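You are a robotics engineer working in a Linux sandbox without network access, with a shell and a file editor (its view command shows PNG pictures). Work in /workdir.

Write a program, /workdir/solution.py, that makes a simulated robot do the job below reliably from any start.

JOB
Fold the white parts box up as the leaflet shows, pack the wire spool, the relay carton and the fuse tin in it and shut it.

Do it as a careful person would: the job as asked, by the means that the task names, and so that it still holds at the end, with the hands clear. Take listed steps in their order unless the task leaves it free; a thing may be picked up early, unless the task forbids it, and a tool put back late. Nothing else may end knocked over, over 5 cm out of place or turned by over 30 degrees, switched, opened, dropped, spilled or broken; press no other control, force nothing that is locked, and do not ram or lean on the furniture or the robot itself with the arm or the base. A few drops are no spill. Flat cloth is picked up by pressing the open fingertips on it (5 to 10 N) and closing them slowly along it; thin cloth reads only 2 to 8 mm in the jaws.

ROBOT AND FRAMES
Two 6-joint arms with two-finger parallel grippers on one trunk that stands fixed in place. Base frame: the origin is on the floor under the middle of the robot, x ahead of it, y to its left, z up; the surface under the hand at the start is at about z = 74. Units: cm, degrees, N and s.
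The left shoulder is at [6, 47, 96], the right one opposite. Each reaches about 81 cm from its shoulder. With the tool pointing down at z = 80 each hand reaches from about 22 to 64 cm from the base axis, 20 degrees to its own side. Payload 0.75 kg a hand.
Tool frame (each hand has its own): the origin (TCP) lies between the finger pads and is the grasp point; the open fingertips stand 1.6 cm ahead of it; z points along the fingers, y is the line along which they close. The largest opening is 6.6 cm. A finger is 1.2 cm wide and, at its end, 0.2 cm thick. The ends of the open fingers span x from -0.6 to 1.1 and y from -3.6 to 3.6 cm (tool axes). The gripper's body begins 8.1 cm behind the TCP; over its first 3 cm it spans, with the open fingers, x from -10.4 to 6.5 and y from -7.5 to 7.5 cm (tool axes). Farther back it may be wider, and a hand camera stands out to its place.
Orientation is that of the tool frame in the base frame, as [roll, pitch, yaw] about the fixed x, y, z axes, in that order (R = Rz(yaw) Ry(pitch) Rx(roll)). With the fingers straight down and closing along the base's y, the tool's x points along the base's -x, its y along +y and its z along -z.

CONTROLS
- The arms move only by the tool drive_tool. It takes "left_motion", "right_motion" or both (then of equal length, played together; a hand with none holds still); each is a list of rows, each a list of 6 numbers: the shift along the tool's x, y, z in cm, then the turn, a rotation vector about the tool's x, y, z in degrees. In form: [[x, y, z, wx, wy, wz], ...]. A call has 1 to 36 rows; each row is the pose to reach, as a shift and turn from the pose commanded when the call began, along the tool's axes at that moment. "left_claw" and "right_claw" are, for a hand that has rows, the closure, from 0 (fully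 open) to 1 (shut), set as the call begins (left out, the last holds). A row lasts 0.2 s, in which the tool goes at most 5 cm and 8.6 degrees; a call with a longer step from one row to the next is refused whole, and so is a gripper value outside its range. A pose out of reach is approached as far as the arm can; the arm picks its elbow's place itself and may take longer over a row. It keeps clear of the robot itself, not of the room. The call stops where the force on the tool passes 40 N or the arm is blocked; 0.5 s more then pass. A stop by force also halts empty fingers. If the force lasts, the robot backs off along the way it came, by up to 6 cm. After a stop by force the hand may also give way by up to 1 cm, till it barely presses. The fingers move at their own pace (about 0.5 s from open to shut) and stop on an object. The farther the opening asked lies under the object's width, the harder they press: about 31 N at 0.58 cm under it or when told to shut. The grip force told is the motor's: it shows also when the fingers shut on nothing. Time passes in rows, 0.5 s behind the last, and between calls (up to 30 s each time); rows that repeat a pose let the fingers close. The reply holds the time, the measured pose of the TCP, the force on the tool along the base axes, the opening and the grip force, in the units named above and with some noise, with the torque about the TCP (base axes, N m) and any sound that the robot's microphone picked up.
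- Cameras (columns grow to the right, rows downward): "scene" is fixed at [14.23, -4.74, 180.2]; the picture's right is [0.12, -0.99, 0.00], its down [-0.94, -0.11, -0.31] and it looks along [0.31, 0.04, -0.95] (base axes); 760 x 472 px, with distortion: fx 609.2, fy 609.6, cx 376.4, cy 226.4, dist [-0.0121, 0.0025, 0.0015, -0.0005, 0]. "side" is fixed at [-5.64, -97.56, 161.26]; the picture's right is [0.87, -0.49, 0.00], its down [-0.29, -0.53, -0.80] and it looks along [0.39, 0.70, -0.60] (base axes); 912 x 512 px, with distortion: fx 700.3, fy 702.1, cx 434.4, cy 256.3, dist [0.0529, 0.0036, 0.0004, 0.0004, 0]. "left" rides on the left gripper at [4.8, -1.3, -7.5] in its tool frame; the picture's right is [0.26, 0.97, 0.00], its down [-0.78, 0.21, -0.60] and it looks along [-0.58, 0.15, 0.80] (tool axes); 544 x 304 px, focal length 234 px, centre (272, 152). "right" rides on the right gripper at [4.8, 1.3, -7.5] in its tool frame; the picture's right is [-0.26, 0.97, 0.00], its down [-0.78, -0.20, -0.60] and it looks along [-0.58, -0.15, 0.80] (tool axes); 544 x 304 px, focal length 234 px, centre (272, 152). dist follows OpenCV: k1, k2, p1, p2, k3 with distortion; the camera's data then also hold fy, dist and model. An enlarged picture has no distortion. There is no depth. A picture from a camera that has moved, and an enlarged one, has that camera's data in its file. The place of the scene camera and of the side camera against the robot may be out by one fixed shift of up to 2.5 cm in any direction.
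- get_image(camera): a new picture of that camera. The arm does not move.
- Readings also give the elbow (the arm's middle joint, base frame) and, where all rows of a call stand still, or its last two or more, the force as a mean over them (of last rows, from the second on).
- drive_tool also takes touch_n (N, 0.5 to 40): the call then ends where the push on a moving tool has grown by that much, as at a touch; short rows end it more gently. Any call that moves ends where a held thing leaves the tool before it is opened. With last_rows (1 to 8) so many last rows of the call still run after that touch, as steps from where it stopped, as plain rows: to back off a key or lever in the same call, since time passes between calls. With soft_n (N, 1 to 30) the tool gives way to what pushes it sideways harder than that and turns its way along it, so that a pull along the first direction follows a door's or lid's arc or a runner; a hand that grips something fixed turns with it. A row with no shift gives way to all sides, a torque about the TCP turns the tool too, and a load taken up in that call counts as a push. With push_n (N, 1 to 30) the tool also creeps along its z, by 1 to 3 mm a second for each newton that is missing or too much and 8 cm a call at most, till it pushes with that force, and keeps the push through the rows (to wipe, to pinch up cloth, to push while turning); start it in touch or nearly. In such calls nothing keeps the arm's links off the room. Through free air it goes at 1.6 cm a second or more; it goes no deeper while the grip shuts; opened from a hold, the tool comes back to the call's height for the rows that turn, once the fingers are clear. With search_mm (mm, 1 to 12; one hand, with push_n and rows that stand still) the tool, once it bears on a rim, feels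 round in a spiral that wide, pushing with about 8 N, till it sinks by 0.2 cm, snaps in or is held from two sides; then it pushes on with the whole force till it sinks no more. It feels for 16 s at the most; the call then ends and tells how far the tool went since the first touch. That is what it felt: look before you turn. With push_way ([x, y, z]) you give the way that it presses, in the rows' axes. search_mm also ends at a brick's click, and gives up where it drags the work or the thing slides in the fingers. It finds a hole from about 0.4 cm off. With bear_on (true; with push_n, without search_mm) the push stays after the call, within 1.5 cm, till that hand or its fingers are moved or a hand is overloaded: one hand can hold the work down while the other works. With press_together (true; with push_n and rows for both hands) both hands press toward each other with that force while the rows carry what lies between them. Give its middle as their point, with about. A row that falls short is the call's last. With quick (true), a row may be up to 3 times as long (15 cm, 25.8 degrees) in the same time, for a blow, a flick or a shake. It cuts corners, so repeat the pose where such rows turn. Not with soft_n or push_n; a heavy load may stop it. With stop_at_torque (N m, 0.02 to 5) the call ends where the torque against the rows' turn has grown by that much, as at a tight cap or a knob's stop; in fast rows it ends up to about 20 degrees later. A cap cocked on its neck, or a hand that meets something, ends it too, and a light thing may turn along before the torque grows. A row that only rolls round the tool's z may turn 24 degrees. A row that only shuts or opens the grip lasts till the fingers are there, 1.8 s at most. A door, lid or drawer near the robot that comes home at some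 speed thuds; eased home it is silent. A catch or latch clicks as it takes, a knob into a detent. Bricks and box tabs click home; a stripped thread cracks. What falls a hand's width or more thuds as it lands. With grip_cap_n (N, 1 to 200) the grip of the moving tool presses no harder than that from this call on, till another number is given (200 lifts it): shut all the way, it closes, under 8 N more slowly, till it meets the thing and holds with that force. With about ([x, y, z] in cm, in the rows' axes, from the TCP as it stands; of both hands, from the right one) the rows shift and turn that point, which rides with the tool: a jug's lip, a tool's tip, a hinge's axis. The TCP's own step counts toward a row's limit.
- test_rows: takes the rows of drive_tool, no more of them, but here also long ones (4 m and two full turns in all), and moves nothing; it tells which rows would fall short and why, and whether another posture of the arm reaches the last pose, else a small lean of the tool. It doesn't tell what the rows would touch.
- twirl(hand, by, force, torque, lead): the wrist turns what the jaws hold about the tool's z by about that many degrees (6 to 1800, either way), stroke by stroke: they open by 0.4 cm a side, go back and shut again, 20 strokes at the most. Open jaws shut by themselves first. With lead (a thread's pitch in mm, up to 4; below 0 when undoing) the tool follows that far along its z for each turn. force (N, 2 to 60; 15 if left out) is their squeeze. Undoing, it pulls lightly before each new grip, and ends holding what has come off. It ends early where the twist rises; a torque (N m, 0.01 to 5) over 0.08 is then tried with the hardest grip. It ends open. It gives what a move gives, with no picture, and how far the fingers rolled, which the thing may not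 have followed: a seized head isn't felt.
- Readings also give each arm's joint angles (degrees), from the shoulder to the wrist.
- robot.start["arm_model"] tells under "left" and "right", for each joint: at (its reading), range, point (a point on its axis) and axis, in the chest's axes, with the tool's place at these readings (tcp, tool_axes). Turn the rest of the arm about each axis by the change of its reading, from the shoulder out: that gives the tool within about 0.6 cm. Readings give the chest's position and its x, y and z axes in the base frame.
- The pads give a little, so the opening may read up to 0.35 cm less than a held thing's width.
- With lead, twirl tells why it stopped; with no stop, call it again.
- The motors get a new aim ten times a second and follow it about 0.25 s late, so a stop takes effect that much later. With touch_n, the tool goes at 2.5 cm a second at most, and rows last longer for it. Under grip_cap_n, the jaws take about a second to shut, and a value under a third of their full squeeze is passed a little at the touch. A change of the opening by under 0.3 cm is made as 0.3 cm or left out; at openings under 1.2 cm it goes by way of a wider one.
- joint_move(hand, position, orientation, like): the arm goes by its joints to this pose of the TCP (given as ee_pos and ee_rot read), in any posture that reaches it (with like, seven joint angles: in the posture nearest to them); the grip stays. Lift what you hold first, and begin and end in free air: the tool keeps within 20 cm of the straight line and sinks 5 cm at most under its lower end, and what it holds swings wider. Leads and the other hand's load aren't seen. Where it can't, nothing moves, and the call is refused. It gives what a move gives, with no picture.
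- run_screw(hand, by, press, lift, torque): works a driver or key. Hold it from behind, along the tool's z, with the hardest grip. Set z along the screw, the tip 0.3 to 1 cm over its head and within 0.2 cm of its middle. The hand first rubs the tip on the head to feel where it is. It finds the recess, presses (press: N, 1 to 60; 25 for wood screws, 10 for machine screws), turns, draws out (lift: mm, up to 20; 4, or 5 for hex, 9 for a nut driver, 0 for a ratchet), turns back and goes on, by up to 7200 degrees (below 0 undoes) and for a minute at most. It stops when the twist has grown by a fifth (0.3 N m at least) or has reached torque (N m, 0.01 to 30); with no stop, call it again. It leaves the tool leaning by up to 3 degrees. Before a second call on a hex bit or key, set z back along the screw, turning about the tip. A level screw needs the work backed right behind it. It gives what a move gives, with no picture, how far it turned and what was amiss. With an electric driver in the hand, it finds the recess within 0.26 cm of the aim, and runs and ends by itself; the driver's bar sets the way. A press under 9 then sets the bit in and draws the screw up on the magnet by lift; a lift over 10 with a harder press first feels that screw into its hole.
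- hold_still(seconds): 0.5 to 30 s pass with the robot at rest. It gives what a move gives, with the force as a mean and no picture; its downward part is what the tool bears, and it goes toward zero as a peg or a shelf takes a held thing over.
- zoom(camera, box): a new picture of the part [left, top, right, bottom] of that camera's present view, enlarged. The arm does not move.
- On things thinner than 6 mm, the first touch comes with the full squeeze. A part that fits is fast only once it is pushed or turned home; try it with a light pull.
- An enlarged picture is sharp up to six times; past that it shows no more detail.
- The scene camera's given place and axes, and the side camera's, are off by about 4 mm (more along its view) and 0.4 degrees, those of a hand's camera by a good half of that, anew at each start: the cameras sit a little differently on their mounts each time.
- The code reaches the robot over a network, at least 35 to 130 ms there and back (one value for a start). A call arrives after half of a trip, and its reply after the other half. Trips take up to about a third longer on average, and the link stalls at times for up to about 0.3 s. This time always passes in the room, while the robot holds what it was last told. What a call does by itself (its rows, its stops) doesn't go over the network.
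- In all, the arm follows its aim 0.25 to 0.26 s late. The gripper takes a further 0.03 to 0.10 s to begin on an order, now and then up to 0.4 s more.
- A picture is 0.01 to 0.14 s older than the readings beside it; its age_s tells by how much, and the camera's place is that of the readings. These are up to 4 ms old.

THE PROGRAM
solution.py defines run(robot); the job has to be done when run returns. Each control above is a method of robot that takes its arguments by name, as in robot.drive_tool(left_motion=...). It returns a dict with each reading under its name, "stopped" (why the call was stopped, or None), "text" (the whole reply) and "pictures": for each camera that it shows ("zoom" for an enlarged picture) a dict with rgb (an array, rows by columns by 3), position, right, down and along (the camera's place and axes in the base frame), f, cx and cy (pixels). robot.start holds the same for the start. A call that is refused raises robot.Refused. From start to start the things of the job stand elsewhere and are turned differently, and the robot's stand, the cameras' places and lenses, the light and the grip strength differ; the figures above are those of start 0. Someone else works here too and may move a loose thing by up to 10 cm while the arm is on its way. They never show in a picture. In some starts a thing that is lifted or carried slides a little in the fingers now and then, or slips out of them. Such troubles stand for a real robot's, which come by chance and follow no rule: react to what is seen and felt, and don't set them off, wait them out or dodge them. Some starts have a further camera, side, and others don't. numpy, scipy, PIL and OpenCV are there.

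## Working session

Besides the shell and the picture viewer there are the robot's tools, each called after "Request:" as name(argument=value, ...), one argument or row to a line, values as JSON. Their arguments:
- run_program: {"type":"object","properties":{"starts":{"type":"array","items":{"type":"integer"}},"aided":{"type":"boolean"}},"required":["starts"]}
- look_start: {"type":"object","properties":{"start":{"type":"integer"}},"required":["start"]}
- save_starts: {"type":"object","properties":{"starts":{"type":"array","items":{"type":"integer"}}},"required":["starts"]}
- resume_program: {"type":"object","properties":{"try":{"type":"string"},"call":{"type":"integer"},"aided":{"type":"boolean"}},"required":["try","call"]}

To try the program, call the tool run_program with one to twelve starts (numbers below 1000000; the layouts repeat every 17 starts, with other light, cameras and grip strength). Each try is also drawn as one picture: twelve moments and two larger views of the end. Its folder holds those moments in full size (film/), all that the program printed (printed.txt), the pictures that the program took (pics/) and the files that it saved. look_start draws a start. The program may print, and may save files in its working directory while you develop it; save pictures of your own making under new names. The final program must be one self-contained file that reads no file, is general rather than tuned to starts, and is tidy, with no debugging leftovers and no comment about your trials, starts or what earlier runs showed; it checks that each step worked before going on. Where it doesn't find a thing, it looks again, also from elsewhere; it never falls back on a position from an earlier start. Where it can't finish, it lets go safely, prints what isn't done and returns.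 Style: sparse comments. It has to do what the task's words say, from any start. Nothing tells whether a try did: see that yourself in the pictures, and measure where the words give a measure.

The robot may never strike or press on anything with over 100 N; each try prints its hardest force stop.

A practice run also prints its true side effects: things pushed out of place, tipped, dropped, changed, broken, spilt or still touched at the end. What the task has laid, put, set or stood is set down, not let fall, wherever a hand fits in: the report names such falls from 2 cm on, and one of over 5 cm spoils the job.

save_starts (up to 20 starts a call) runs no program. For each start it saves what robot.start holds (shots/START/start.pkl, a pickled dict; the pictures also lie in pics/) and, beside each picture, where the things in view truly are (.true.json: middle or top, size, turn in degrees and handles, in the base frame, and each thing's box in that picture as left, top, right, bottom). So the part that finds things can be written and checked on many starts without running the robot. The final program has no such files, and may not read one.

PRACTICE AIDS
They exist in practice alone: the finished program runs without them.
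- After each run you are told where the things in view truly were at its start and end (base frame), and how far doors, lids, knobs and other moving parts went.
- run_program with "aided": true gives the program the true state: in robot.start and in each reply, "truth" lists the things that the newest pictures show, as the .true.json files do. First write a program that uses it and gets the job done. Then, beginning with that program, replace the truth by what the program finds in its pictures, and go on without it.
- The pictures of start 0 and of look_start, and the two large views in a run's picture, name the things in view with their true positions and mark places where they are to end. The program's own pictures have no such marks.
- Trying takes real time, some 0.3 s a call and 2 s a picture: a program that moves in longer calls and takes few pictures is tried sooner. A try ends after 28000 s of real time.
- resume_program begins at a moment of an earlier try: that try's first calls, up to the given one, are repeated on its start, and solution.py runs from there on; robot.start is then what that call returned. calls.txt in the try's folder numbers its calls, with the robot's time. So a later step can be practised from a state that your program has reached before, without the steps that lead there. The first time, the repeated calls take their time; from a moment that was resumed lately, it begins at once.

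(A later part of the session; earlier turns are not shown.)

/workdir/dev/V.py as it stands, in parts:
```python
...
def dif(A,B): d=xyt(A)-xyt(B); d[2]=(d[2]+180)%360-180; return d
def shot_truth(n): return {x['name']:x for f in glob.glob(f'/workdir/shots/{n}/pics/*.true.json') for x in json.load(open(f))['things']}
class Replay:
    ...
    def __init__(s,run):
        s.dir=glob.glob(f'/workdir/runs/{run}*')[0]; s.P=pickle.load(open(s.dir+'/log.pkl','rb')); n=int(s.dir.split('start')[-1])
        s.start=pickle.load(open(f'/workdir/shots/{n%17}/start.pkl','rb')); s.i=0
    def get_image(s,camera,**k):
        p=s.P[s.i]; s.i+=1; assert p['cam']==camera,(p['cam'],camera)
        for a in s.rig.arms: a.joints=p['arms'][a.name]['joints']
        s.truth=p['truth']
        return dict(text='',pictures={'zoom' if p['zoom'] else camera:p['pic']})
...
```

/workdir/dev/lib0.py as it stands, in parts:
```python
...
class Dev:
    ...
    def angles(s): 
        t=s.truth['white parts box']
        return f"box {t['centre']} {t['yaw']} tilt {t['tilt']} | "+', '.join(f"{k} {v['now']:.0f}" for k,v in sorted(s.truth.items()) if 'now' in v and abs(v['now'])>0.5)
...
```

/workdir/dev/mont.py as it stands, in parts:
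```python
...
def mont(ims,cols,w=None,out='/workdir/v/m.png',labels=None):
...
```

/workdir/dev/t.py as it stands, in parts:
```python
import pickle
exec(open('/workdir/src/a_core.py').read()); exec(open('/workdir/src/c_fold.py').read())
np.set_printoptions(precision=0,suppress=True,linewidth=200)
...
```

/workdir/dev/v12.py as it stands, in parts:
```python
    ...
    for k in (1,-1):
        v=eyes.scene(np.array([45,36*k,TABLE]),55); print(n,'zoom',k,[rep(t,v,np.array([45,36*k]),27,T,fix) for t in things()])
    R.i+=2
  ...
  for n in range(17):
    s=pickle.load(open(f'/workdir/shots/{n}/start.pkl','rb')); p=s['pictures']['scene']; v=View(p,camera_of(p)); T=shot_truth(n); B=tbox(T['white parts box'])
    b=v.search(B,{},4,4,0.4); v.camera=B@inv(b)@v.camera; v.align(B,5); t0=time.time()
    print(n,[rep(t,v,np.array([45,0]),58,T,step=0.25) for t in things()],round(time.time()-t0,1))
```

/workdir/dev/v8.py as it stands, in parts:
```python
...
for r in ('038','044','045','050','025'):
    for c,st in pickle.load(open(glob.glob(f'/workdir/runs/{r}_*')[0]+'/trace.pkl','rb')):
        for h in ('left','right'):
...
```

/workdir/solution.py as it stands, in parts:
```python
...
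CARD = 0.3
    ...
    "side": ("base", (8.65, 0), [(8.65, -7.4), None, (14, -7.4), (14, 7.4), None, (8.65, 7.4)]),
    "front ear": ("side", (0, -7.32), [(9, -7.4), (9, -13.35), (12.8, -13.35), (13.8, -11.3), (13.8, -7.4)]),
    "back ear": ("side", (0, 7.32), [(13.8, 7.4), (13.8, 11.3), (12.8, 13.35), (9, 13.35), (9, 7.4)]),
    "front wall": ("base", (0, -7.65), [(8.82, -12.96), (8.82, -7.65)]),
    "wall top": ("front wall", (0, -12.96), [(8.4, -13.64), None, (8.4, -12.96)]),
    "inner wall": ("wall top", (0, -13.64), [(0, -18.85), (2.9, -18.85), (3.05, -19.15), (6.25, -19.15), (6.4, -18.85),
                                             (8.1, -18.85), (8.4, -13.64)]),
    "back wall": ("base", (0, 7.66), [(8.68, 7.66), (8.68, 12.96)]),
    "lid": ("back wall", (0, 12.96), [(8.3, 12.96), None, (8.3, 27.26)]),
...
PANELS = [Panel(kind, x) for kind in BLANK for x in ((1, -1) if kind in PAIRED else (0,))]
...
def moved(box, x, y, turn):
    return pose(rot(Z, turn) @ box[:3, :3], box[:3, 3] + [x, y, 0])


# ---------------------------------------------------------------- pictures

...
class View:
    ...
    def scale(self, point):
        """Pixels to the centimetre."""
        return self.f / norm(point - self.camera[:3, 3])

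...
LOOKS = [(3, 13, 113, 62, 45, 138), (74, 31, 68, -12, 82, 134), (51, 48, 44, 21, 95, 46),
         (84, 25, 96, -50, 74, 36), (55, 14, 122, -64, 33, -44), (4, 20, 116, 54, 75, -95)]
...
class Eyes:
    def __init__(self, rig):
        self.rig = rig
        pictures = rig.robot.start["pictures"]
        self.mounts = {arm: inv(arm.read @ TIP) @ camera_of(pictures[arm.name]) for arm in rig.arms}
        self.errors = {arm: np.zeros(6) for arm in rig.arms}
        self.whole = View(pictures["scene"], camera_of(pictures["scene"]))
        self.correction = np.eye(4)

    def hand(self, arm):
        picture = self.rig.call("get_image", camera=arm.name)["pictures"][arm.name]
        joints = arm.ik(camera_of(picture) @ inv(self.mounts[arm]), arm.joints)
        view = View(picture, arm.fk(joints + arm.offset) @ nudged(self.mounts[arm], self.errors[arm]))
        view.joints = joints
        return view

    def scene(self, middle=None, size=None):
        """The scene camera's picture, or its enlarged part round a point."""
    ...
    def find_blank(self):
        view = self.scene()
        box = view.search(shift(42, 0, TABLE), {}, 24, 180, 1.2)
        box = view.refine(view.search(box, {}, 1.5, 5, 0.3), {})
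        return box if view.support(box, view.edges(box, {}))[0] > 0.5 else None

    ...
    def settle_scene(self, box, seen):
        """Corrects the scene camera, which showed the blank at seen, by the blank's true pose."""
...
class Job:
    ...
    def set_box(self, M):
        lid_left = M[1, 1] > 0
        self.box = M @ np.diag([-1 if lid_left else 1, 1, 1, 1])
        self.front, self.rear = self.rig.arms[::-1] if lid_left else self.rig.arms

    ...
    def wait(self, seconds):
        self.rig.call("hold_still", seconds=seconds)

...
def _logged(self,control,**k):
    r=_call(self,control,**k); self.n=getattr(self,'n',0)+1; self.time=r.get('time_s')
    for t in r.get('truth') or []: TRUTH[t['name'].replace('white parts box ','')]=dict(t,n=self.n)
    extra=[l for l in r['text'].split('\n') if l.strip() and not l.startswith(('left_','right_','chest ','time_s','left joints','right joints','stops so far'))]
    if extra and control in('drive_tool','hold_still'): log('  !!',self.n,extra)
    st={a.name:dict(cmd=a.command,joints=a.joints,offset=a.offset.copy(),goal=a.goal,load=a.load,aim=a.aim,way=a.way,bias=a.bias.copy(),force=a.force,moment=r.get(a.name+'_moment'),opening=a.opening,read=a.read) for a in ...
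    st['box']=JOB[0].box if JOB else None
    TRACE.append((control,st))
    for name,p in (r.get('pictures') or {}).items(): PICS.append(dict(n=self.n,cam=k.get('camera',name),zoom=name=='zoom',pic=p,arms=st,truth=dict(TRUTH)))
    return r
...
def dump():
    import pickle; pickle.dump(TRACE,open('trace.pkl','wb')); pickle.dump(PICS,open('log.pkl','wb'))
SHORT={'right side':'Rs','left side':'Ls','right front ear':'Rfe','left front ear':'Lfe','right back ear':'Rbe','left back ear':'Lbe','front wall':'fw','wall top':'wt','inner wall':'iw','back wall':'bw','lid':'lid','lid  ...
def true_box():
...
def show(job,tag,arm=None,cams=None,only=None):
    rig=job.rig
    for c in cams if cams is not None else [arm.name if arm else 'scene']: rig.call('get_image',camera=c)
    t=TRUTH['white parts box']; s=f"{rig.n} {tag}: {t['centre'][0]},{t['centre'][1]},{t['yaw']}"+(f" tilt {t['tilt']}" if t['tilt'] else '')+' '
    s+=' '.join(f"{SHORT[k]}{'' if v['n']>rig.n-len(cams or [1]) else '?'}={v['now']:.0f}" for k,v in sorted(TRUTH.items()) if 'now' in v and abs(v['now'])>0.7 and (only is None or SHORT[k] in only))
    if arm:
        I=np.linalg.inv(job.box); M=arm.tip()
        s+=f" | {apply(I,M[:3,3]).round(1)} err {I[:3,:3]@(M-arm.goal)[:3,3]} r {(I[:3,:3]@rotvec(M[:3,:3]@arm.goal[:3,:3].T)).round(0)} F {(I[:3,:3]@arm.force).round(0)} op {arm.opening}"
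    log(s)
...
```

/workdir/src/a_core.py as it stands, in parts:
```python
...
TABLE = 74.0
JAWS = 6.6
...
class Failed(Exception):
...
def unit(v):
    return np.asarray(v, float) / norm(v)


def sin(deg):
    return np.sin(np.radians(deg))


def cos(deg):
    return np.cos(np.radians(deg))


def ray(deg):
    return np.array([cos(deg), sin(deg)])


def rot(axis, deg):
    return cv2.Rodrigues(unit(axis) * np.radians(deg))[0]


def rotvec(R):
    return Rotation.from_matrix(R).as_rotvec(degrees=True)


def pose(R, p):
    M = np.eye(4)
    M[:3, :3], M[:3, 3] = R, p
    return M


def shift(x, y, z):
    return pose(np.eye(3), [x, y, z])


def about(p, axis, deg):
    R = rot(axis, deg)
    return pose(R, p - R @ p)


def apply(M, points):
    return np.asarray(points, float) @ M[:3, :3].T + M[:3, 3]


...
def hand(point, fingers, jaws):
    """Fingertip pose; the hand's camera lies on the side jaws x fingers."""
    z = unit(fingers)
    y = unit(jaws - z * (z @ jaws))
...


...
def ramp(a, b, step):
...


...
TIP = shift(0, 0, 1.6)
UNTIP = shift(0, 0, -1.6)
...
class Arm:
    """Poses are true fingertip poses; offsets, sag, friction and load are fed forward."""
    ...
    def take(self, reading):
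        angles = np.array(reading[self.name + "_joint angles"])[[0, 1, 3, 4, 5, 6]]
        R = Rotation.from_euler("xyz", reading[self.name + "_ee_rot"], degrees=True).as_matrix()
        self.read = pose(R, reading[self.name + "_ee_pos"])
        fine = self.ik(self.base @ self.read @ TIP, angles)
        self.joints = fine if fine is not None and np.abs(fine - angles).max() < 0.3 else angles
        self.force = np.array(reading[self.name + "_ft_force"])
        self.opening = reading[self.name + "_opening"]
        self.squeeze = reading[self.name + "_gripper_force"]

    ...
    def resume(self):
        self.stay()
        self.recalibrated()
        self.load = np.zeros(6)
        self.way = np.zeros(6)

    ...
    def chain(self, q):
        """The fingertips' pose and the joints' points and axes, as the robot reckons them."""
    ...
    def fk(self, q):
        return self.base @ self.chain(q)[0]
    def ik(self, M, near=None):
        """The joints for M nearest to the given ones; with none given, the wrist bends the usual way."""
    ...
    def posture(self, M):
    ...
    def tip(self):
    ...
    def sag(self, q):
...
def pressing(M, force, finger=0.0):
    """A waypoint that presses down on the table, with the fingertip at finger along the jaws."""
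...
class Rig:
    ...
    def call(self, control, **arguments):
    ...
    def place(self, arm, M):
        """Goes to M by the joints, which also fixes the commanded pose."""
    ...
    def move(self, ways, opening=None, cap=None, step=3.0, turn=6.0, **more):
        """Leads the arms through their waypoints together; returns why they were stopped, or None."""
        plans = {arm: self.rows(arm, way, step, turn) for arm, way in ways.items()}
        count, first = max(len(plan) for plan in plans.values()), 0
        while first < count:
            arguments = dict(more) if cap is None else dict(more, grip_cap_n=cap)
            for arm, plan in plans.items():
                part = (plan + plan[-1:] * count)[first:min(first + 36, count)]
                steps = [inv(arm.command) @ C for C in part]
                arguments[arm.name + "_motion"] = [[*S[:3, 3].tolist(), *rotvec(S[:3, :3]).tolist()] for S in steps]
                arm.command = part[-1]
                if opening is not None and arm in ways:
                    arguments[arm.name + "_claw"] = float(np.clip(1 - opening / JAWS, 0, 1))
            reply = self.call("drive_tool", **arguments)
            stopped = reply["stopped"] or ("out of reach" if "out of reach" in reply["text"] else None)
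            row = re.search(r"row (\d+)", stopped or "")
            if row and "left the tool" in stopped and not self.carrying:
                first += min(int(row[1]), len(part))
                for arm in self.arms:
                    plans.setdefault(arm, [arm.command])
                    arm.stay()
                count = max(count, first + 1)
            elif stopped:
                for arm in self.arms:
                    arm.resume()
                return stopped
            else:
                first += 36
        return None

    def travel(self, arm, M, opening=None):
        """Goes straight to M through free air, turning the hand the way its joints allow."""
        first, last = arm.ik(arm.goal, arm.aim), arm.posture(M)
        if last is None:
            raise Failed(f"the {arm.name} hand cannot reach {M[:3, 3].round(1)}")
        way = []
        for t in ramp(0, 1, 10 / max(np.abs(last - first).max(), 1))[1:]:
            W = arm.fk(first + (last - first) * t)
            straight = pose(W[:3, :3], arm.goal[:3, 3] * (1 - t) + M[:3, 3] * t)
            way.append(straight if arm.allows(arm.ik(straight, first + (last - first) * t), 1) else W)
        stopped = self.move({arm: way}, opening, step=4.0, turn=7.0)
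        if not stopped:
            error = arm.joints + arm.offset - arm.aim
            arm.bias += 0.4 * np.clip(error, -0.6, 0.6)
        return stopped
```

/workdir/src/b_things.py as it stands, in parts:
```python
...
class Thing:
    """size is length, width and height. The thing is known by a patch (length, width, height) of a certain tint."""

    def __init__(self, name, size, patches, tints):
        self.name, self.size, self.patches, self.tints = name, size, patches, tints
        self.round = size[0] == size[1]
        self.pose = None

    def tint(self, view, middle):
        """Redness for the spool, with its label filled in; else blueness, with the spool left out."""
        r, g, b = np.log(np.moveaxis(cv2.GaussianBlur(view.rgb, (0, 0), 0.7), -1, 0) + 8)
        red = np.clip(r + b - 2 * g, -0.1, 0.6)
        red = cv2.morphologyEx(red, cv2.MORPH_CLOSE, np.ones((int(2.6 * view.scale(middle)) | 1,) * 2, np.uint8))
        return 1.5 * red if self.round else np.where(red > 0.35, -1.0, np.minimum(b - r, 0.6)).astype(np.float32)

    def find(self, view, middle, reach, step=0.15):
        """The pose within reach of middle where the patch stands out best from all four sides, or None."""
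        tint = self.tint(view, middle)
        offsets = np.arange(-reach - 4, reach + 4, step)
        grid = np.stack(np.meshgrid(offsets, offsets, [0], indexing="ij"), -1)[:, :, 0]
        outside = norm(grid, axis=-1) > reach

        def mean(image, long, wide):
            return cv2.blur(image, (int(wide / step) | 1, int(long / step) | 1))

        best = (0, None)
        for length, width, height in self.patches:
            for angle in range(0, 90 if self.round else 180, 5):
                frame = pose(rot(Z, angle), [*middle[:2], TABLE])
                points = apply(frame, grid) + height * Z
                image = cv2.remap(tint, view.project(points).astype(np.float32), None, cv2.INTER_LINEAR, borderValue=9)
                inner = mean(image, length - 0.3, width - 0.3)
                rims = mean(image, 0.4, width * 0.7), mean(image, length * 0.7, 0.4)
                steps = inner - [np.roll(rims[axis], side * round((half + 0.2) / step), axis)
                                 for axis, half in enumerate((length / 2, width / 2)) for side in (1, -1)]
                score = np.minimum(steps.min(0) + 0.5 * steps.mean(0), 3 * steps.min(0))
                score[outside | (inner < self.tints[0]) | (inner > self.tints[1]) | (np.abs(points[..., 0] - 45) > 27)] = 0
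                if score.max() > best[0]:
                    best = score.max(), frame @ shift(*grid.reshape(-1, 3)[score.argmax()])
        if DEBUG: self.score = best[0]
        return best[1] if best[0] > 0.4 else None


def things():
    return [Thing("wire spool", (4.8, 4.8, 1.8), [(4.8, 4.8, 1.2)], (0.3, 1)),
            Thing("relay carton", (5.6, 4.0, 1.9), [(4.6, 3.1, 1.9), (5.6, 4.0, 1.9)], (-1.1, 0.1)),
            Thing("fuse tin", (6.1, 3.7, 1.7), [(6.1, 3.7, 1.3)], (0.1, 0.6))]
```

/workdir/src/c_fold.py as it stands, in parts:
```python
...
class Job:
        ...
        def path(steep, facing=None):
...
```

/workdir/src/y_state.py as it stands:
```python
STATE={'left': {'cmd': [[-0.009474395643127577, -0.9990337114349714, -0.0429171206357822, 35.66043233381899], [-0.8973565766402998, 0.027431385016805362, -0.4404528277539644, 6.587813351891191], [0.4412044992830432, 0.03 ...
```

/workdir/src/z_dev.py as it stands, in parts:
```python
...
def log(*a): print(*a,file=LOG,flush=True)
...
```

```bash
cd /workdir/dev; sed -i 's/np.array(\[45,36\*k\]),27/np.array([45,36*k,74]),27/; s/np.array(\[45,0\]),58/np.array([45,0,74]),58/' v12.py; python3 v12.py
```

```text
2 zoom 1 ['wire 0.84 [-0.1  0.   0. ]', 'rela none 0.08', 'fuse none 0.00']
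2 zoom -1 ['wire none 0.00', 'rela 1.56 [ 0.1 -0.  -2. ]', 'fuse 1.29 [ 0.  -0.3  6. ]']
2    hand ['wire 1.10 [0.  0.1 0. ]', 'rela none 0.17', 'fuse none 0.00']
2    hand ['wire none 0.00', 'rela 1.83 [-0.2 -0.1 -2. ]', 'fuse none 0.00']
2    hand ['wire none 0.00', 'rela 0.51 [-20.2 -16.  -52. ]', 'fuse 1.04 [-0.2  0.   1. ]']
13 zoom 1 ['wire 0.82 [-0.1 -0.   0. ]', 'rela none 0.11', 'fuse none 0.00']
13 zoom -1 ['wire none 0.00', 'rela 0.66 [-0.2  0.1  3. ]', 'fuse 0.93 [ 0.1 -0.1  2. ]']
13    hand ['wire 1.13 [-0.1  0.1  0. ]', 'rela none 0.24', 'fuse none 0.00']
13    hand ['wire none 0.00', 'rela 1.08 [-0.2 -0.1 -2. ]', 'fuse none 0.00']
13    hand ['wire none 0.00', 'rela 0.44 [-14.4  -7.2  -2. ]', 'fuse 0.84 [-0.  -0.1 -3. ]']
6 zoom 1 ['wire 0.58 [-0.3  0.2  0. ]', 'rela none 0.10', 'fuse none 0.00']
6 zoom -1 ['wire none 0.00', 'rela 0.67 [ 0.3 -0.2  1. ]', 'fuse 0.67 [ 0.3 -0.2  0. ]']
6    hand ['wire 1.11 [-0.3  0.1  0. ]', 'rela none 0.14', 'fuse none 0.00']
6    hand ['wire none 0.22', 'rela 0.81 [-0.1 -0.2  1. ]', 'fuse 0.79 [-0.  -0.3  5. ]']
6    hand ['wire none 0.00', 'rela 0.81 [-0.3 -0.2  6. ]', 'fuse 0.74 [-0.1 -0.2  0. ]']
7 zoom 1 ['wire 0.85 [0.2 0.3 0. ]', 'rela none 0.25', 'fuse none 0.00']
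7 zoom -1 ['wire none 0.00', 'rela 1.60 [-0.2 -0.1  4. ]', 'fuse 1.39 [ 0.  -0.1 -1. ]']
7    hand ['wire 1.19 [0.2 0.1 0. ]', 'rela none 0.16', 'fuse none 0.00']
7    hand ['wire none 0.00', 'rela 1.35 [-0.1  0.1 -1. ]', 'fuse none 0.00']
7    hand ['wire none 0.00', 'rela 0.69 [  7.8  14.3 -11. ]', 'fuse none 0.00']
0 ['wire 0.45 [-0.   0.2  0. ]', 'rela 0.68 [ 0.2 -0.1 -2. ]', 'fuse 0.93 [ 0.3 -0.   5. ]'] 4.7
1 ['wire none 0.40', 'rela 0.78 [ 0.2 -0.3 -1. ]', 'fuse none 0.00'] 4.6
2 ['wire 0.62 [0.  0.4 0. ]', 'rela 0.85 [ 0.  -0.1 -2. ]', 'fuse 0.96 [ 0.1 -0.3 -4. ]'] 4.7
3 ['wire 0.44 [0.  0.2 0. ]', 'rela 0.79 [-0.2 -0.   1. ]', 'fuse none 0.00'] 4.8
4 ['wire 0.48 [0.1 0.3 0. ]', 'rela none 0.35', 'fuse 0.78 [-0.1 -0.2 -1. ]'] 4.7
5 ['wire 0.68 [0.1 0.1 0. ]', 'rela 0.66 [-0.1  0.   3. ]', 'fuse 0.82 [-0.1 -0.  -7. ]'] 4.6
6 ['wire 0.78 [-0.2 -0.7  0. ]', 'rela 0.54 [ 0.3 -0.1 -4. ]', 'fuse 0.42 [ 0.1 -0.2  0. ]'] 4.8
7 ['wire none 0.00', 'rela 0.44 [-17.1  51.5 -56. ]', 'fuse 0.84 [ 0.1 -0.   4. ]'] 4.9
8 ['wire none 0.30', 'rela none 0.40', 'fuse 0.75 [-0.  -0.3  1. ]'] 5.0
9 ['wire 0.66 [-0.   0.1  0. ]', 'rela 0.66 [  0.1  -0.5 -25. ]', 'fuse 0.67 [ 0.4 -0.  18. ]'] 5.1
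10 ['wire 0.87 [0.  0.1 0. ]', 'rela 1.03 [-0.1 -0.1 -6. ]', 'fuse 0.94 [-0.1 -0.1 -1. ]'] 4.7
11 ['wire 0.53 [0.1 0.2 0. ]', 'rela 0.97 [0.2 0.  2. ]', 'fuse 0.99 [ 0.2 -0.   1. ]'] 4.8
12 ['wire 0.72 [0.  0.3 0. ]', 'rela none 0.22', 'fuse 0.73 [-0.1 -0.2  3. ]'] 5.0
13 ['wire 0.61 [-0.3 -0.3  0. ]', 'rela none 0.24', 'fuse none 0.00'] 4.6
14 ['wire none 0.00', 'rela 0.48 [ 0.7 -0.1 28. ]', 'fuse 0.91 [ 0.2 -0.1  1. ]'] 4.7
15 ['wire 0.68 [-0.   0.1  0. ]', 'rela 0.67 [-0.2  0.   1. ]', 'fuse 0.61 [  0.2  -0.4 -17. ]'] 4.7
16 ['wire 0.97 [0.5 0.3 0. ]', 'rela 1.02 [-0.  -0.2 -3. ]', 'fuse none 0.00'] 4.8
```

```bash
cd /workdir; for r in 025 038 044 045; do echo "== $r"; cut -c1-170 runs/${r}_start7/out.txt | grep -v '!!' | sed 's/ [A-Za-z]*?=-*[0-9]*//g' | head -34; done
```

```text
== 025
14 down lean 0 6.15: 35.0,4.6,178.0  | [-11.6  -5.    0.3] err [ 0.2  -0.04 -0.11] r [ 0. -0. -0.] F [ 1. -1.  5.] op 6.2
16 at the edge: 34.8,4.6,179.0  | [-10.7  -5.2   0.3] err [-0.04 -0.18 -0.09] r [ 0. -1.  1.] F [-9.  5. -0.] op 6.28
18 squeezed: 34.8,4.6,179.0  | [-10.7  -5.2   0. ] err [-0.06 -0.22 -0.11] r [-0.  0. -0.] F [-1.  2. 22.] op 6.12
20 rolled: 34.8,4.6,179.0  | [-10.   -5.2   1.2] err [ 0.3  -0.25 -0.36] r [ 0. -1.  1.] F [-2.  3. 11.] op 4.84
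25 squeezed: 34.8,4.6,179.0  | [-10.2  -5.    0.2] err [ 0.48 -0.01 -0.11] r [-1. -0. -1.] F [ 4. -0.  8.] op 5.26
27 rolled: 34.8,4.6,179.0  | [-9.4 -5.   1.8] err [ 0.45 -0.04 -0.37] r [ 1. -2.  1.] F [-4.  4.  7.] op 4.76
31 let go: 34.8,4.6,179.0  | [-10.8  -4.9   0.7] err [0.02 0.09 0.1 ] r [-0.  0. -0.] F [ 4. -4.  0.] op 6.55
34 swept: 34.8,4.6,179.0  | [-1.4 -4.9  2.9] err [ 0.63  0.09 -0.16] r [-0. -1.  0.] F [-2.  1. -1.] op 6.55
36 far: 34.8,4.6,179.0 
50 down lean 0 6.15: 38.9,2.1,-180.0  | [12.2 -5.2  0.1] err [ 0.36 -0.17 -0.31] r [-0. -0. -0.] F [1. 2. 1.] op 6.2
52 at the edge: 38.9,2.1,-180.0  | [11.2 -5.2  0. ] err [ 0.53 -0.21 -0.35] r [-1.  0. -1.] F [ 8. -6.  4.] op 6.28
54 squeezed: 38.8,2.2,-180.0  | [11.2 -5.2  0.1] err [ 0.07 -0.16 -0.01] r [ 0. -0.  0.] F [-1.  1. 20.] op 6.12
56 rolled: 38.8,2.2,-180.0  | [10.5 -5.2  1.2] err [-0.32 -0.19 -0.27] r [-0.  1. -1.] F [ 2. -2. 18.] op 4.95
61 squeezed: 38.8,2.1,-180.0  | [11.  -5.2  0.3] err [-0.13 -0.19 -0.02] r [-0. -0.  0.] F [ 1. -4. 19.] op 5.85
63 rolled: 38.8,2.1,-180.0  | [10.  -5.2  1.9] err [-0.32 -0.22 -0.31] r [-0.  2. -1.] F [ 3. -2. 17.] op 4.91
67 let go: 38.8,2.1,-180.0  | [11.3 -5.1  0.6] err [-0.03 -0.07  0.02] r [ 0. -0. -0.] F [-1.  3. -2.] op 6.51
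70 swept: 38.8,2.1,-180.0  | [ 2.  -5.3  3. ] err [-0.47 -0.26 -0.06] r [-0.  0. -0.] F [ 3. -1.  1.] op 6.51
72 near: 38.8,2.1,-180.0 
80 ear taken: 38.8,2.1,-180.0  | [  8.7 -10.8   3.7] err [ 0.1  -0.05  0.13] r [-0. -0. -0.] F [ 2. -2.  0.] op 0.35
83 ear bent: 38.7,2.1,-180.0  | [ 7.  -4.3  3.7] err [-0.1   0.    0.05] r [ 0. -0.  0.] F [ 1. -1.  0.] op 0.0
86 ear: 38.7,2.1,-180.0 
91 ear taken: 38.7,2.1,-180.0  | [ -8.7 -10.8   3.6] err [-0.03 -0.06 -0.03] r [0. 0. 0.] F [-3.  2. -1.] op 0.0
94 ear bent: 38.7,2.1,-180.0  | [-7.3 -4.4  3.6] err [-0.22 -0.06 -0.01] r [-0.  0. -0.] F [ 3. -3.  0.] op 0.0
97 ear: 38.7,2.1,-180.0 
== 038
17 rolled lean 4: 33.6,5.2,180.0 Ls=4 | [-9.7 -5.3  1.4] err [ 0.69 -0.28 -0.26] r [ 0. -2.  2.] F [-3. -1. 13.] op 4.99
23 rolled lean 4: 33.3,5.4,-178.0 Ls=44 | [-10.3  -5.3   1.9] err [-0.16 -0.33 -0.19] r [ 1. -1.  2.] F [-9.  4. 10.] op 5.11
27 let go: 33.1,5.4,-178.0 Ls=17 Rbe=1 | [-11.9  -4.3   0.6] err [-0.11  0.07 -0.02] r [-0.  0.  0.] F [ 3. -3.  2.] op 6.59
30 swept: 33.0,5.5,-177.0 Lbe=-11 Lfe=-11 Ls=140 Rbe=1 | [-2.3 -5.   2.8] err [-0.56  0.03  0.32] r [1. 0. 1.] F [-3.  0.  8.] op 6.59
32 far: 33.0,5.5,-177.0 Lbe=-1 Lfe=-1 Ls=83 Rbe=1
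47 rolled lean 4: 39.9,4.0,-178.0 Lbe=-1 Ls=82 Rbe=1 Rs=30 | [10.5 -5.3  1.5] err [ 0.12 -0.27 -0.18] r [-1.  2. -2.] F [12. -6. 26.] op 5.58
53 rolled lean 4: 39.9,3.9,-178.0 Lbe=-1 Ls=82 Rbe=1 Rs=54 | [10.1 -5.2  1.9] err [ 0.   -0.24 -0.24] r [-1.  2. -2.] F [11. -6. 26.] op 5.23
57 let go: 40.0,3.9,-178.0 Lbe=-1 Ls=82 Rbe=1 Rs=27 | [11.2 -5.1  0.7] err [-0.02 -0.02  0.04] r [-0. -0. -0.] F [-2.  4. -3.] op 6.59
60 swept: 40.0,3.9,-178.0 Lbe=-1 Lfe=-1 Ls=82 Rbe=-21 Rfe=-21 Rs=144 | [ 1.8 -4.7  2.8] err [0.12 0.33 0.31] r [-0.  0. -0.] F [ 5. -4.  7.] op 6.59
62 near: 40.0,3.9,-178.0 Lbe=-1 Ls=82 Rbe=-9 Rfe=-9 Rs=85
70 ear taken: 39.9,3.8,-178.0 Lbe=-1 Ls=82 Rbe=-9 Rfe=1 Rs=89 | [  8.6 -10.6   3.6] err [-0.06  0.12 -0.03] r [-0. -0. -0.] F [ 1. -2.  0.] op 0.2
73 ear bent: 39.9,3.8,-178.0 Lbe=-1 Ls=82 Rbe=-9 Rfe=148 Rs=90 | [ 6.8 -4.4  3.6] err [-0.06  0.08  0.  ] r [-0.  0.  0.] F [ 2. -3.  3.] op 0.2
76 ear: 39.9,3.8,-178.0 Lbe=-1 Ls=82 Rbe=-9 Rfe=88 Rs=86
81 ear taken: 39.9,3.8,-178.0 Lbe=-1 Lfe=4 Ls=83 Rbe=-9 | [ -8.7 -10.8   3.6] err [-0.04 -0.04 -0.04] r [-0.  0.  0.] F [-4.  4. -2.] op 1.29
84 ear bent: 39.9,3.8,-178.0 Lbe=-1 Lfe=147 Ls=90 Rbe=-9 Rfe=88 | [-6.9 -4.4  3.6] err [-0.01  0.06  0.01] r [ 0.  0. -0.] F [ 2. -2.  1.] op 0.2
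87 ear: 39.9,3.8,-178.0 Lbe=-1 Lfe=87 Ls=83 Rbe=-9 Rfe=88
== 044
[ 64.69  47.42  67.81  -1.31  37.55 156.31]
7 press 0: 39.6,3.0,-178.0 fw=90 iw=119 Ls=88 Rs=88 wt=60 | [ 6.2 -7.2  6. ] err [ 0.16 -0.06  0.01] r [0. 0. 0.] F [-0. -0.  1.] op 0.0
9 press 8: 39.6,3.0,-178.0 fw=90 iw=119 Ls=88 Rs=88 wt=60 | [ 6.2 -7.   5.8] err [ 0.21  0.11 -0.16] r [ 0. -0.  0.] F [-0. -1.  8.] op 0.0
11 press 16: 39.6,3.0,-178.0 fw=90 iw=119 Ls=88 Rs=88 wt=61 | [ 6.3 -6.8  5.7] err [ 0.29  0.33 -0.25] r [ 1. -1.  0.] F [-1. -2. 15.] op 0.0
13 press 24: 39.6,3.0,-178.0 fw=90 iw=116 Ls=88 Rs=88 wt=64 | [ 6.3 -6.8  5.7] err [ 0.3   0.34 -0.28] r [ 1. -1. -0.] F [-2. -5. 22.] op 0.0
15 press 30: 39.6,3.0,-178.0 fw=90 iw=110 Ls=88 Rs=88 wt=70 | [ 6.3 -6.7  5.6] err [ 0.3   0.4  -0.35] r [ 1. -1. -0.] F [-4. -7. 27.] op 0.0
18 F open: 39.6,3.0,-178.0 fw=90 iw=97 Ls=89 Rs=89 wt=82 | [-4.6 -7.1  2.1] err [-0.22  0.38  0.78] r [ 1.  1. -0.] F [-1. -1. -1.] op 2.96
20 L up: 39.6,3.0,-178.0 fw=90 iw=97 Ls=89 Rs=89 wt=82 | [ 6.3 -6.6  8.4] err [-0.02  0.05 -0.09] r [-0.  0. -0.] F [-1. -1. -1.] op 0.0
== 045
7 slid: 37.0,-2.7,-180.0 fw=90 iw=98 Lbe=-1 Ls=89 Rbe=-9 Rs=89 wt=81 | [-4.5 -7.3  8.7] err [0.02 0.01 0.22] r [ 0. -0.  0.] F [ 0. -1. -2.] op 3.04
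10 held: 37.0,-2.7,-180.0 fw=90 iw=98 Lbe=-1 Ls=89 Rbe=-9 Rs=89 wt=81 | [ 0.2 -7.7  5.4] err [ 0.2  -0.46 -0.48] r [-1.  0. -1.] F [-1. -0. 20.] op 3.04
14 ear taken: 37.0,-2.7,-180.0 fw=90 iw=98 Ls=89 Rbe=-9 Rfe=90 Rs=89 wt=81 | [-8.6 10.8  3.6] err [0.09 0.06 0.  ] r [ 0. -0. -0.] F [-2. -0. -0.] op 0.2
17 ear bent: 37.1,-2.7,-179.0 fw=90 iw=98 Lbe=148 Ls=89 Rbe=-9 Rs=89 wt=81 | [-6.8  4.3  3.6] err [ 0.07 -0.11 -0.03] r [ 0. -0.  1.] F [3. 3. 2.] op 0.2
24 ear taken: 37.2,-2.7,-179.0 fw=90 iw=98 Lbe=88 Ls=89 Rbe=-1 Rs=90 wt=81 | [ 8.6 10.5  3.7] err [-0.04 -0.25  0.07] r [-0. -0.  0.] F [2. 3. 3.] op 0.2
27 ear bent: 37.2,-2.6,-179.0 fw=90 iw=98 Lbe=88 Ls=89 Rbe=146 Rs=91 wt=81 | [6.8 4.8 3.6] err [-0.01  0.39  0.  ] r [ 1. -1. -0.] F [4. 7. 4.] op 0.2
30 ears: 37.2,-2.6,-179.0 fw=90 iw=98 Lbe=88 Ls=89 Rbe=87 Rs=91 wt=81 | [5.2 7.3 8.6] err [-0.09 -0.03 -0.04] r [-0.  0. -0.] F [ 0. -0. -1.] op 2.5
35 rolled lean 0: 37.2,-2.6,-179.0 fw=90 iw=98 Lbe=88 Ls=89 flap=5 Rbe=87 Rs=91 wt=81 | [ 0.1 28.6  1.3] err [ 0.11 -0.08 -0.24] r [-2. -1. -2.] F [ 4. 12. 25.] o
41 rolled lean 0: 37.2,-2.6,-179.0 fw=90 iw=98 Ls=89 flap=50 Rbe=87 Rs=91 wt=81 | [-0.  28.5  1.7] err [-0.03  0.14 -0.09] r [-2. -1. -2.] F [ 3. 10. 29.]
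45 let go: 37.2,-2.6,-179.0 fw=90 iw=98 Lbe=88 Ls=89 flap=24 Rbe=87 Rs=91 wt=81 | [ 0.  29.5  0.5] err [ 0.    0.16 -0.07] r [0. 0. 0.] F [-2. -2. -2.] op 5.89
52 back up: 37.2,-2.6,-179.0 bw=90 fw=90 iw=98 Ls=89 lid=14 flap=26 Rbe=90 Rs=91 wt=81 | [-0.2  4.6 18.6] err [-0.17 -0.1   0.31] r [-1.  0. -1.] F [0. 2.
55 back free: 37.2,-2.6,-179.0 fw=90 iw=99 Lbe=88 Ls=89 flap=25 Rbe=88 Rs=91 wt=80 | [ 0.1 29.6 12.2] err [ 0.13  0.06 -0.09] r [ 0. -0. -0.] F [2. 0. 2.] 
wing 65 1 26.38135947290752
61 wing taken: 37.2,-2.7,-179.0 bw=42 fw=90 iw=99 Lbe=88 Ls=89 flap=25 Rbe=88 Rs=91 wt=80 | [-11.3  19.6  10.9] err [ 0.03 -0.01 -0.23] r [ 0.  0. -0.] F [1. 0. 2
65 wing bent: 37.3,-2.7,-178.0 tilt 1 bw=62 fw=90 iw=99 Lbe=88 Lw=147 Ls=89 lid=2 flap=-28 Rs=91 wt=80 | [-5.4 13.3 15.3] err [ 0.11  0.25 -0.22] r [ 0. -
69 wing free: 37.3,-2.7,-178.0 bw=42 fw=90 iw=99 Lbe=88 Lw=88 Ls=89 lid=-2 flap=-6 Rbe=88 Rs=91 wt=80 | [-8.3 22.5 22. ] err [-0.14 -0.14  0.02] r [-0.  0.  0.] F
wing 55 -1 14.260197407825162
74 wing taken: 37.3,-2.8,-178.0 bw=42 fw=90 iw=99 Lbe=88 Ls=89 lid=-2 flap=-6 Rbe=88 Rs=91 wt=80 | [11.2 19.9 10.8] err [-0.13 -0.05  0.05] r [ 0.  0. -0.]
78 wing bent: 37.6,-2.8,-177.0 bw=59 fw=90 iw=99 Lw=87 Ls=89 lid=-7 flap=-20 Rbe=88 Rw=146 Rs=91 wt=80 | [ 5.9 16.3 14.3] err [0.33 0.29 0.16] r [ 0. -0. 
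82 wing free: 37.5,-2.8,-177.0 bw=43 fw=90 iw=99 Lbe=88 Ls=89 lid=-2 flap=-4 Rbe=88 Rw=87 Rs=91 wt=80 | [ 8.  23.5 21.3] err [-0.23  0.13 -0.15] r [-0.  0.
```

```bash
cd /workdir; ls runs/050_start7/pics | grep png | tr '\n' ' '; python3 - <<'E'
import pickle,sys; sys.path.insert(0,'/workdir/dev')
from mont import mont
P=pickle.load(open('/workdir/runs/050_start7/log.pkl','rb'))
S=[p for p in P if p['n'] in (13,32,35,42)]
mont([p['pic']['rgb'][120:420,230:710,::-1].copy() for p in S],4,480,labels=[p['n'] for p in S])
for p in P:
    if 25<p['n']<43: print(p['n'],p['truth']['lid']['centre'],p['truth']['lid']['n'],p['truth']['lid flap']['centre'])
E
```

```text
287_scene.png 288_side.png 289_scene.png 290_side.png 294_side.png 297_side.png 301_side.png 307_side.png 314_side.png 322_side.png 325_side.png 326_scene.png 332_side.png 334_side.png 336_side.png 338_side.png 340_side.png 342_side.png 344_side.png 346_side.png 349_side.png 350_scene.png 353_side.png 354_scene.png 355_zoom.png 357_side.png 358_scene.png 360_side.png 32 [38.7, -19.2, 83.3] 32 [39.0, -23.1, 90.6]
35 [38.9, -22.9, 76.4] 35 [39.4, -30.4, 79.8]
36 [38.9, -22.9, 76.4] 36 [39.4, -30.4, 79.8]
42 [38.0, -9.4, 86.8] 42 [37.8, -6.1, 94.5]
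```

View /workdir/v/m.png

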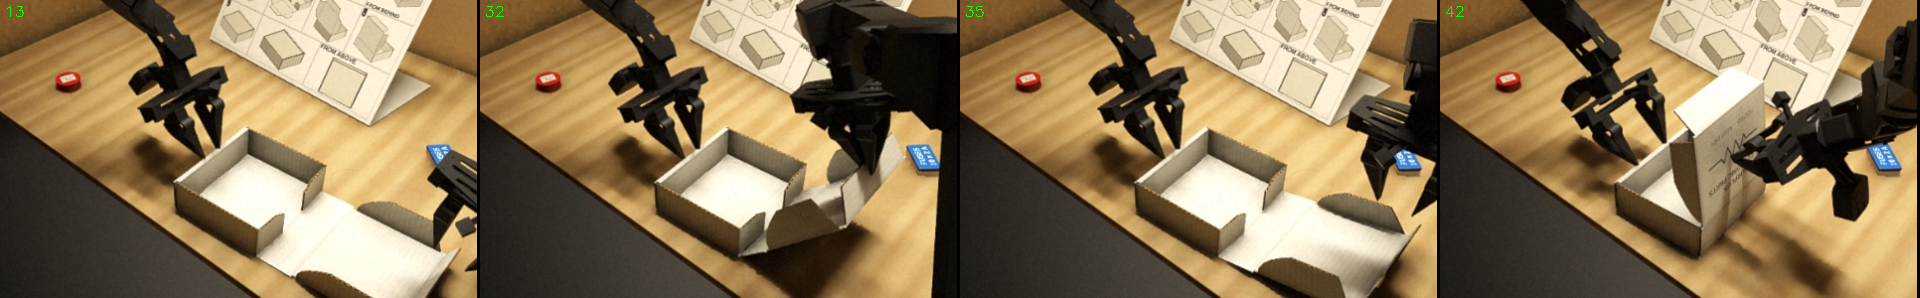

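```bash
cd /workdir && python3 - <<'E'
p='/workdir/src/b_things.py'; s=open(p).read()
s=s.replace('''        """Redness for the spool, with its label filled in; else blueness, with the spool left out."""
        r, g, b = np.log(np.moveaxis(cv2.GaussianBlur(view.rgb, (0, 0), 0.7), -1, 0) + 8)
        red = np.clip(r + b - 2 * g, -0.1, 0.6)
        red = cv2.morphologyEx(red, cv2.MORPH_CLOSE, np.ones((int(2.6 * view.scale(middle)) | 1,) * 2, np.uint8))
        return 1.5 * red if self.round else np.where(red > 0.35, -1.0, np.minimum(b - r, 0.6)).astype(np.float32)
''','''        """Redness for the spool, else blueness; for the carton's white label, the other two are left out."""
        r, g, b = np.log(np.moveaxis(cv2.GaussianBlur(view.rgb, (0, 0), 0.7), -1, 0) + 8)
        label = np.ones((int(2.6 * view.scale(middle)) | 1,) * 2, np.uint8)
        red = cv2.morphologyEx(np.clip(r + b - 2 * g, -0.1, 0.6), cv2.MORPH_CLOSE, label)
        blue = np.minimum(b - r, 0.6)
        if self.name == "relay carton":
            blue[(red > 0.35) | (cv2.morphologyEx(blue, cv2.MORPH_CLOSE, label) > 0.3)] = -1
        return 1.7 * red if self.round else blue
''').replace("(0.3, 1)","(0.3, 2)").replace("(0.1, 0.6)","(0.1, 2)").replace("best[0] > 0.4","best[0] > 0.35")
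s=s.replace("def __init__(self, name, size, patches, tints):\n        self.name, self.size, self.patches, self.tints = name, size, patches, tints","def __init__(self, name, size, patches, tints, berth):\n        self.name, self.size, self.patches, self.tints, self.berth = name, size, patches, tints, berth")
s=s.replace("(0.3, 2))","(0.3, 2), (0, -3.1))").replace("(-1.1, 0.1))","(-1.1, 0.1), (3.2, 2.6))").replace("(0.1, 2))","(0.1, 2), (-3.3, 2.5))")
s=s.replace('''"""size is length, width and height. The thing is known by a patch (length, width, height) of a certain tint."""''','''"""size is length, width and height; berth is its place from the box's middle, along the base axes.

    The thing is known by a patch (length, width, height) of a certain tint."""''')
open(p,'w').write(s)
E
cat > src/c_fold.py <<'E'


# ---------------------------------------------------------------- moving about the box

GRIPPER = np.array([(0, 0, -5.5, 2.8), (-0.5, -6, -10.2, 2), (-0.5, 6, -10.2, 2), (5.3, 0, -9.6, 2), (-8.8, 0, -13.1, 2.6),
                    (0, 0, -17, 3), (0, 0, -21.5, 4)])  # balls: x, y, z, radius
PLATFORM = np.array([17.0, 83.3])  # front and top of the robot's stand


def clearance(M):
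    """How far the gripper keeps from the robot's stand and from the back of the table, where the leaflet leans."""
    x, _, z = apply(M, GRIPPER[:, :3]).T
    stand = np.hypot(np.maximum(x - PLATFORM[0], 0), np.maximum(z - PLATFORM[1], 0))
    return (stand - GRIPPER[:, 3]).min(), (61 + 0.35 * (z - TABLE) - x - GRIPPER[:, 3]).min()


def upright(arm, points, jaws):
    """The steepest hand that reaches all the points; its pose at the first."""
    out = unit((np.mean(points, axis=0) - arm.shoulder) * [1, 1, 0])
    for lean in range(0, 50, 3):
        fingers = out * sin(lean) - Z * cos(lean)
        if all(arm.posture(hand(p + Z * up, fingers, jaws)) is not None for p in points for up in (0, 8)):
            return hand(points[0], fingers, jaws)
    raise Failed(f"the {arm.name} hand cannot reach {np.round(points[0], 1)}")


def parked(arm):
    return hand([26, 46 * arm.side, TABLE + 28], -Z, Y)


class Bench:
    """The two hands at the box. The front hand is the one at its front wall, the rear hand the one at its lid."""

    def __init__(self, robot):
        self.rig = Rig(robot)
        self.eyes = Eyes(self.rig)
        self.box, self.angles = np.eye(4), {}
        self.front, self.rear = self.rig.arms

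    def set_box(self, M):
        lid_left = M[1, 1] > 0
        self.box = M @ np.diag([-1 if lid_left else 1, 1, 1, 1])
        self.front, self.rear = self.rig.arms[::-1] if lid_left else self.rig.arms

    def station(self, x, y):
        """The box square to the robot, y off the middle towards the front hand."""
        return pose(np.diag([-1, self.rear.side, 1]), [x, y * self.front.side, TABLE])

    def world(self, M):
        return self.box @ M @ np.diag([1, np.sign(np.linalg.det(self.box)), 1, 1])

    def way(self, vector):
        return self.box[:3, :3] @ vector

    def go(self, arm, way, **options):
        self.rig.move({arm: way}, **options)

    def wait(self, seconds):
        self.rig.call("hold_still", seconds=seconds)

    def rise(self, arm, height, opening=None):
        M = arm.goal
        if M[2, 3] < TABLE + height - 0.5:
            self.go(arm, [M, shift(0, 0, TABLE + height - M[2, 3]) @ M], opening=opening)

    def come(self, arm, M, height=9.0, opening=None):
        """Brings the hand over M."""
        self.rise(arm, height)
        self.rig.travel(arm, shift(0, 0, max(TABLE + height - M[2, 3], 0)) @ M, opening)

    def park(self, arm):
        self.come(arm, parked(arm), 12, JAWS)

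    def hold(self, arm, x, y, lean=30.0, z=CARD, force=15, gap=JAWS):
        """Presses the card down with two open fingertips, the hand leaning away from the other one."""
        away = 1 if arm is self.rear else -1
        M = self.world(hand([x, y, z + 0.55 * sin(lean)], [0, -away * sin(lean), -cos(lean)], -away * X))
        if norm(M - arm.goal) < 6:
            self.let_go(arm, 1.5)
        else:
            self.come(arm, M, 9, gap)
        self.go(arm, [shift(0, 0, 1.2) @ M], opening=gap, step=1.5)
        self.go(arm, [M, pressing(M, force / 2), pressing(M, force)], step=1.5)

    def let_go(self, arm, height):
        M = arm.tip()
        self.go(arm, [M, M, shift(0, 0, height) @ M])

    def across(self, y, z, roll, x=0.0):
        """A hand whose jaws close in the y-z plane; a positive roll points its fingers towards the lid."""
        return self.world(hand([x, y, z], [0, sin(roll), -cos(roll)], [0, -cos(roll), -sin(roll)]))

    def look(self, *names):
        """Finds the box's pose anew, and the angles of the named hinges."""
        self.wait(0.5)
        views = [self.eyes.hand(arm) for arm in self.rig.arms] + [self.eyes.scene(apply(self.box, [0, 6, 0]), 50)]
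        dev_look(self, views, names)


# ---------------------------------------------------------------- folding

class Folding(Bench):
    def drag(self, target):
        """Slides the blank to the target pose under the fingertips of both hands."""
        start = self.box
        turn = rotvec(target[:3, :3] @ start[:3, :3].T)[2]
        stages = [moved(start, *(target - start)[:2, 3] * t, turn * t) for t in ramp(0, 1, 0.1)]
        holds = {}
        for arm, spot in ((self.front, (0, -10, CARD)), (self.rear, (0, 20, CARD))):
            points = [apply(B, spot) for B in stages]
            holds[arm] = upright(arm, points, np.cross(Z, points[0] - arm.shoulder))
            self.come(arm, holds[arm], 8, opening=0)
        self.look()
        if norm(self.box - start) > 1:
            return
        self.rig.move({arm: [shift(0, 0, 1) @ M, M, pressing(M, 10), pressing(M, 10)] for arm, M in holds.items()}, step=1.5)
        ways = {}
        for arm, M in holds.items():
            spot = apply(inv(start), arm.tip()[:3, 3])
            points = np.array([apply(B, spot) for B in stages])
            ways[arm] = [(pose(M[:3, :3], p), np.r_[4.0 * unit(d + 1e-9) - 10 * Z, 0, 0, 0])
                         for p, d in zip(points[1:], np.diff(points, axis=0))]
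        self.rig.move(ways, step=1.0)
        self.rig.move({arm: [pressing(arm.tip(), 4), arm.tip(), shift(0, 0, 8) @ arm.tip()] for arm in holds})
        self.box = target
        self.look()

    def raise_panel(self, arm, name, hinge, out, width, facing, goal=None, least_lean=0):
        """Picks a flat panel's edge up and, with a goal, bends the panel over to that angle.

        One fingertip stands on the card inside the hinge while the other takes the edge and the hand
        rolls inwards. The crease keeps part of that, so the next stroke takes the edge higher on the pad."""
        hinge, along = np.array([*hinge, 0.0]), np.cross(out, Z)
        own = np.sign(along @ (apply(inv(self.box), arm.shoulder) - hinge))
        gap = min(width + 1.3, JAWS)
        span = gap - 0.45
        foot = np.array([width - span, CARD])

        def face(angle, radius=width):
            return np.array([radius * cos(angle) + 0.15 * sin(angle), 0.15 + radius * sin(angle) - 0.15 * cos(angle)])

        def fingers(middle, roll):
            down = (out * sin(roll) - Z * cos(roll)) * cos(lean) - along * own * sin(lean)
            p = hinge + out * middle[0] + Z * (middle[1] + 0.55 * sin(lean))
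            return self.world(hand(p, down, (out * cos(roll) + Z * sin(roll)) * facing))

        def standing(roll, gap, force=0, push=0):
            M = fingers(foot + ray(roll) * gap / 2, roll)
            load = pressing(M, force, -gap / 2 * np.sign(M[:3, 1] @ self.way(out)))[1]
            return (M, load - np.r_[push * self.way(out), 0, 0, 0]) if force else M

        for lean in range(least_lean, 32, 2):
            if arm.room([shift(0, 0, z) @ standing(-3, gap) for z in (9, -0.5)] + [standing(44, 6)]) > 3:
                break
        self.come(arm, standing(-2.8, gap), 9, gap)
        self.go(arm, [shift(0, 0, 3) @ standing(-2.8, gap)])
        self.look(name)
        for stroke in range(6):
            if self.angles[name] > 15:
                break
            level, roll, push = (-2, 38, 3) if stroke else (-2.8, 28, 6)
            self.go(arm, [shift(0, 0, 0.6) @ standing(level, gap)] + [standing(level, gap, f) for f in (0, 10, 20, 20)], step=1.5)
            self.go(arm, [standing(r, span, 20, min(2 * (r - level), push)) for r in ramp(level, 1.5, 0.35)], opening=width - 0.35, cap=12)
            self.go(arm, [standing(r, span - r * 0.012, 20, push) for r in ramp(2, roll, 2)])
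            if DEBUG: show(self, f'rolled lean {lean}', arm)
            self.wait(3)
            self.go(arm, [standing(roll, gap, 4)] * 2, opening=gap)
            self.go(arm, [shift(0, 0, 0.3) @ standing(r, gap) for r in ramp(roll, 0, 6)])
            self.look(name)
        else:
            raise Failed(f"the {name} could not be picked up")
        if goal is None:
            return
        way = [fingers(foot + [gap / 2, 0.3], 0)]
        for a in ramp(12, goal, 6):
            pad = face(a) - [0, 1.1] if a < 90 else face(a, width - 1.1) + [0.1 * (sin(a) - 1), 0]
            pad[1] = max(pad[1], 0.25)
            way.append((fingers(pad - [gap / 2, 0], 0), np.r_[self.way(Z * cos(a) - out * sin(a)) * a * 0.018, 0, 0, 0]))
        self.go(arm, way)
        self.wait(10)
        if DEBUG: show(self, 'swept', arm)
        back = [M for M, _ in way[:0:-1]][:int((goal - 70) / 6)]
        self.go(arm, back + [shift(0, 0, 4) @ back[-1]])
        self.angles[name] = 0.57 * goal
        self.look(name)

    def fold_ear(self, arm, name, goal=148):
        """Takes an ear by its upper edge and turns it about its hinge."""
        x, y = name[1], 1 if name[0] == "back ear" else -1

        def held(angle, facing=None):
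            radial = np.array([-x * sin(angle), y * cos(angle), 0])
            return self.world(hand([8.65 * x, 7.32 * y, 3.6] + radial * 3.4, -Z, np.cross(Z, radial) * (facing or way_round)))

        way_round = max((1, -1), key=lambda f: arm.room([held(a, f) for a in ramp(0, goal, 20)]))
        self.come(arm, held(0), 9, 4.0)
        self.look(name)
        first = self.angles[name]
        self.go(arm, [shift(0, 0, 4) @ held(first), shift(*self.way(X) * x * 0.5) @ held(first)])
        self.go(arm, [held(first)] * 7, opening=0, cap=15)
        if DEBUG: show(self, 'ear taken', arm)
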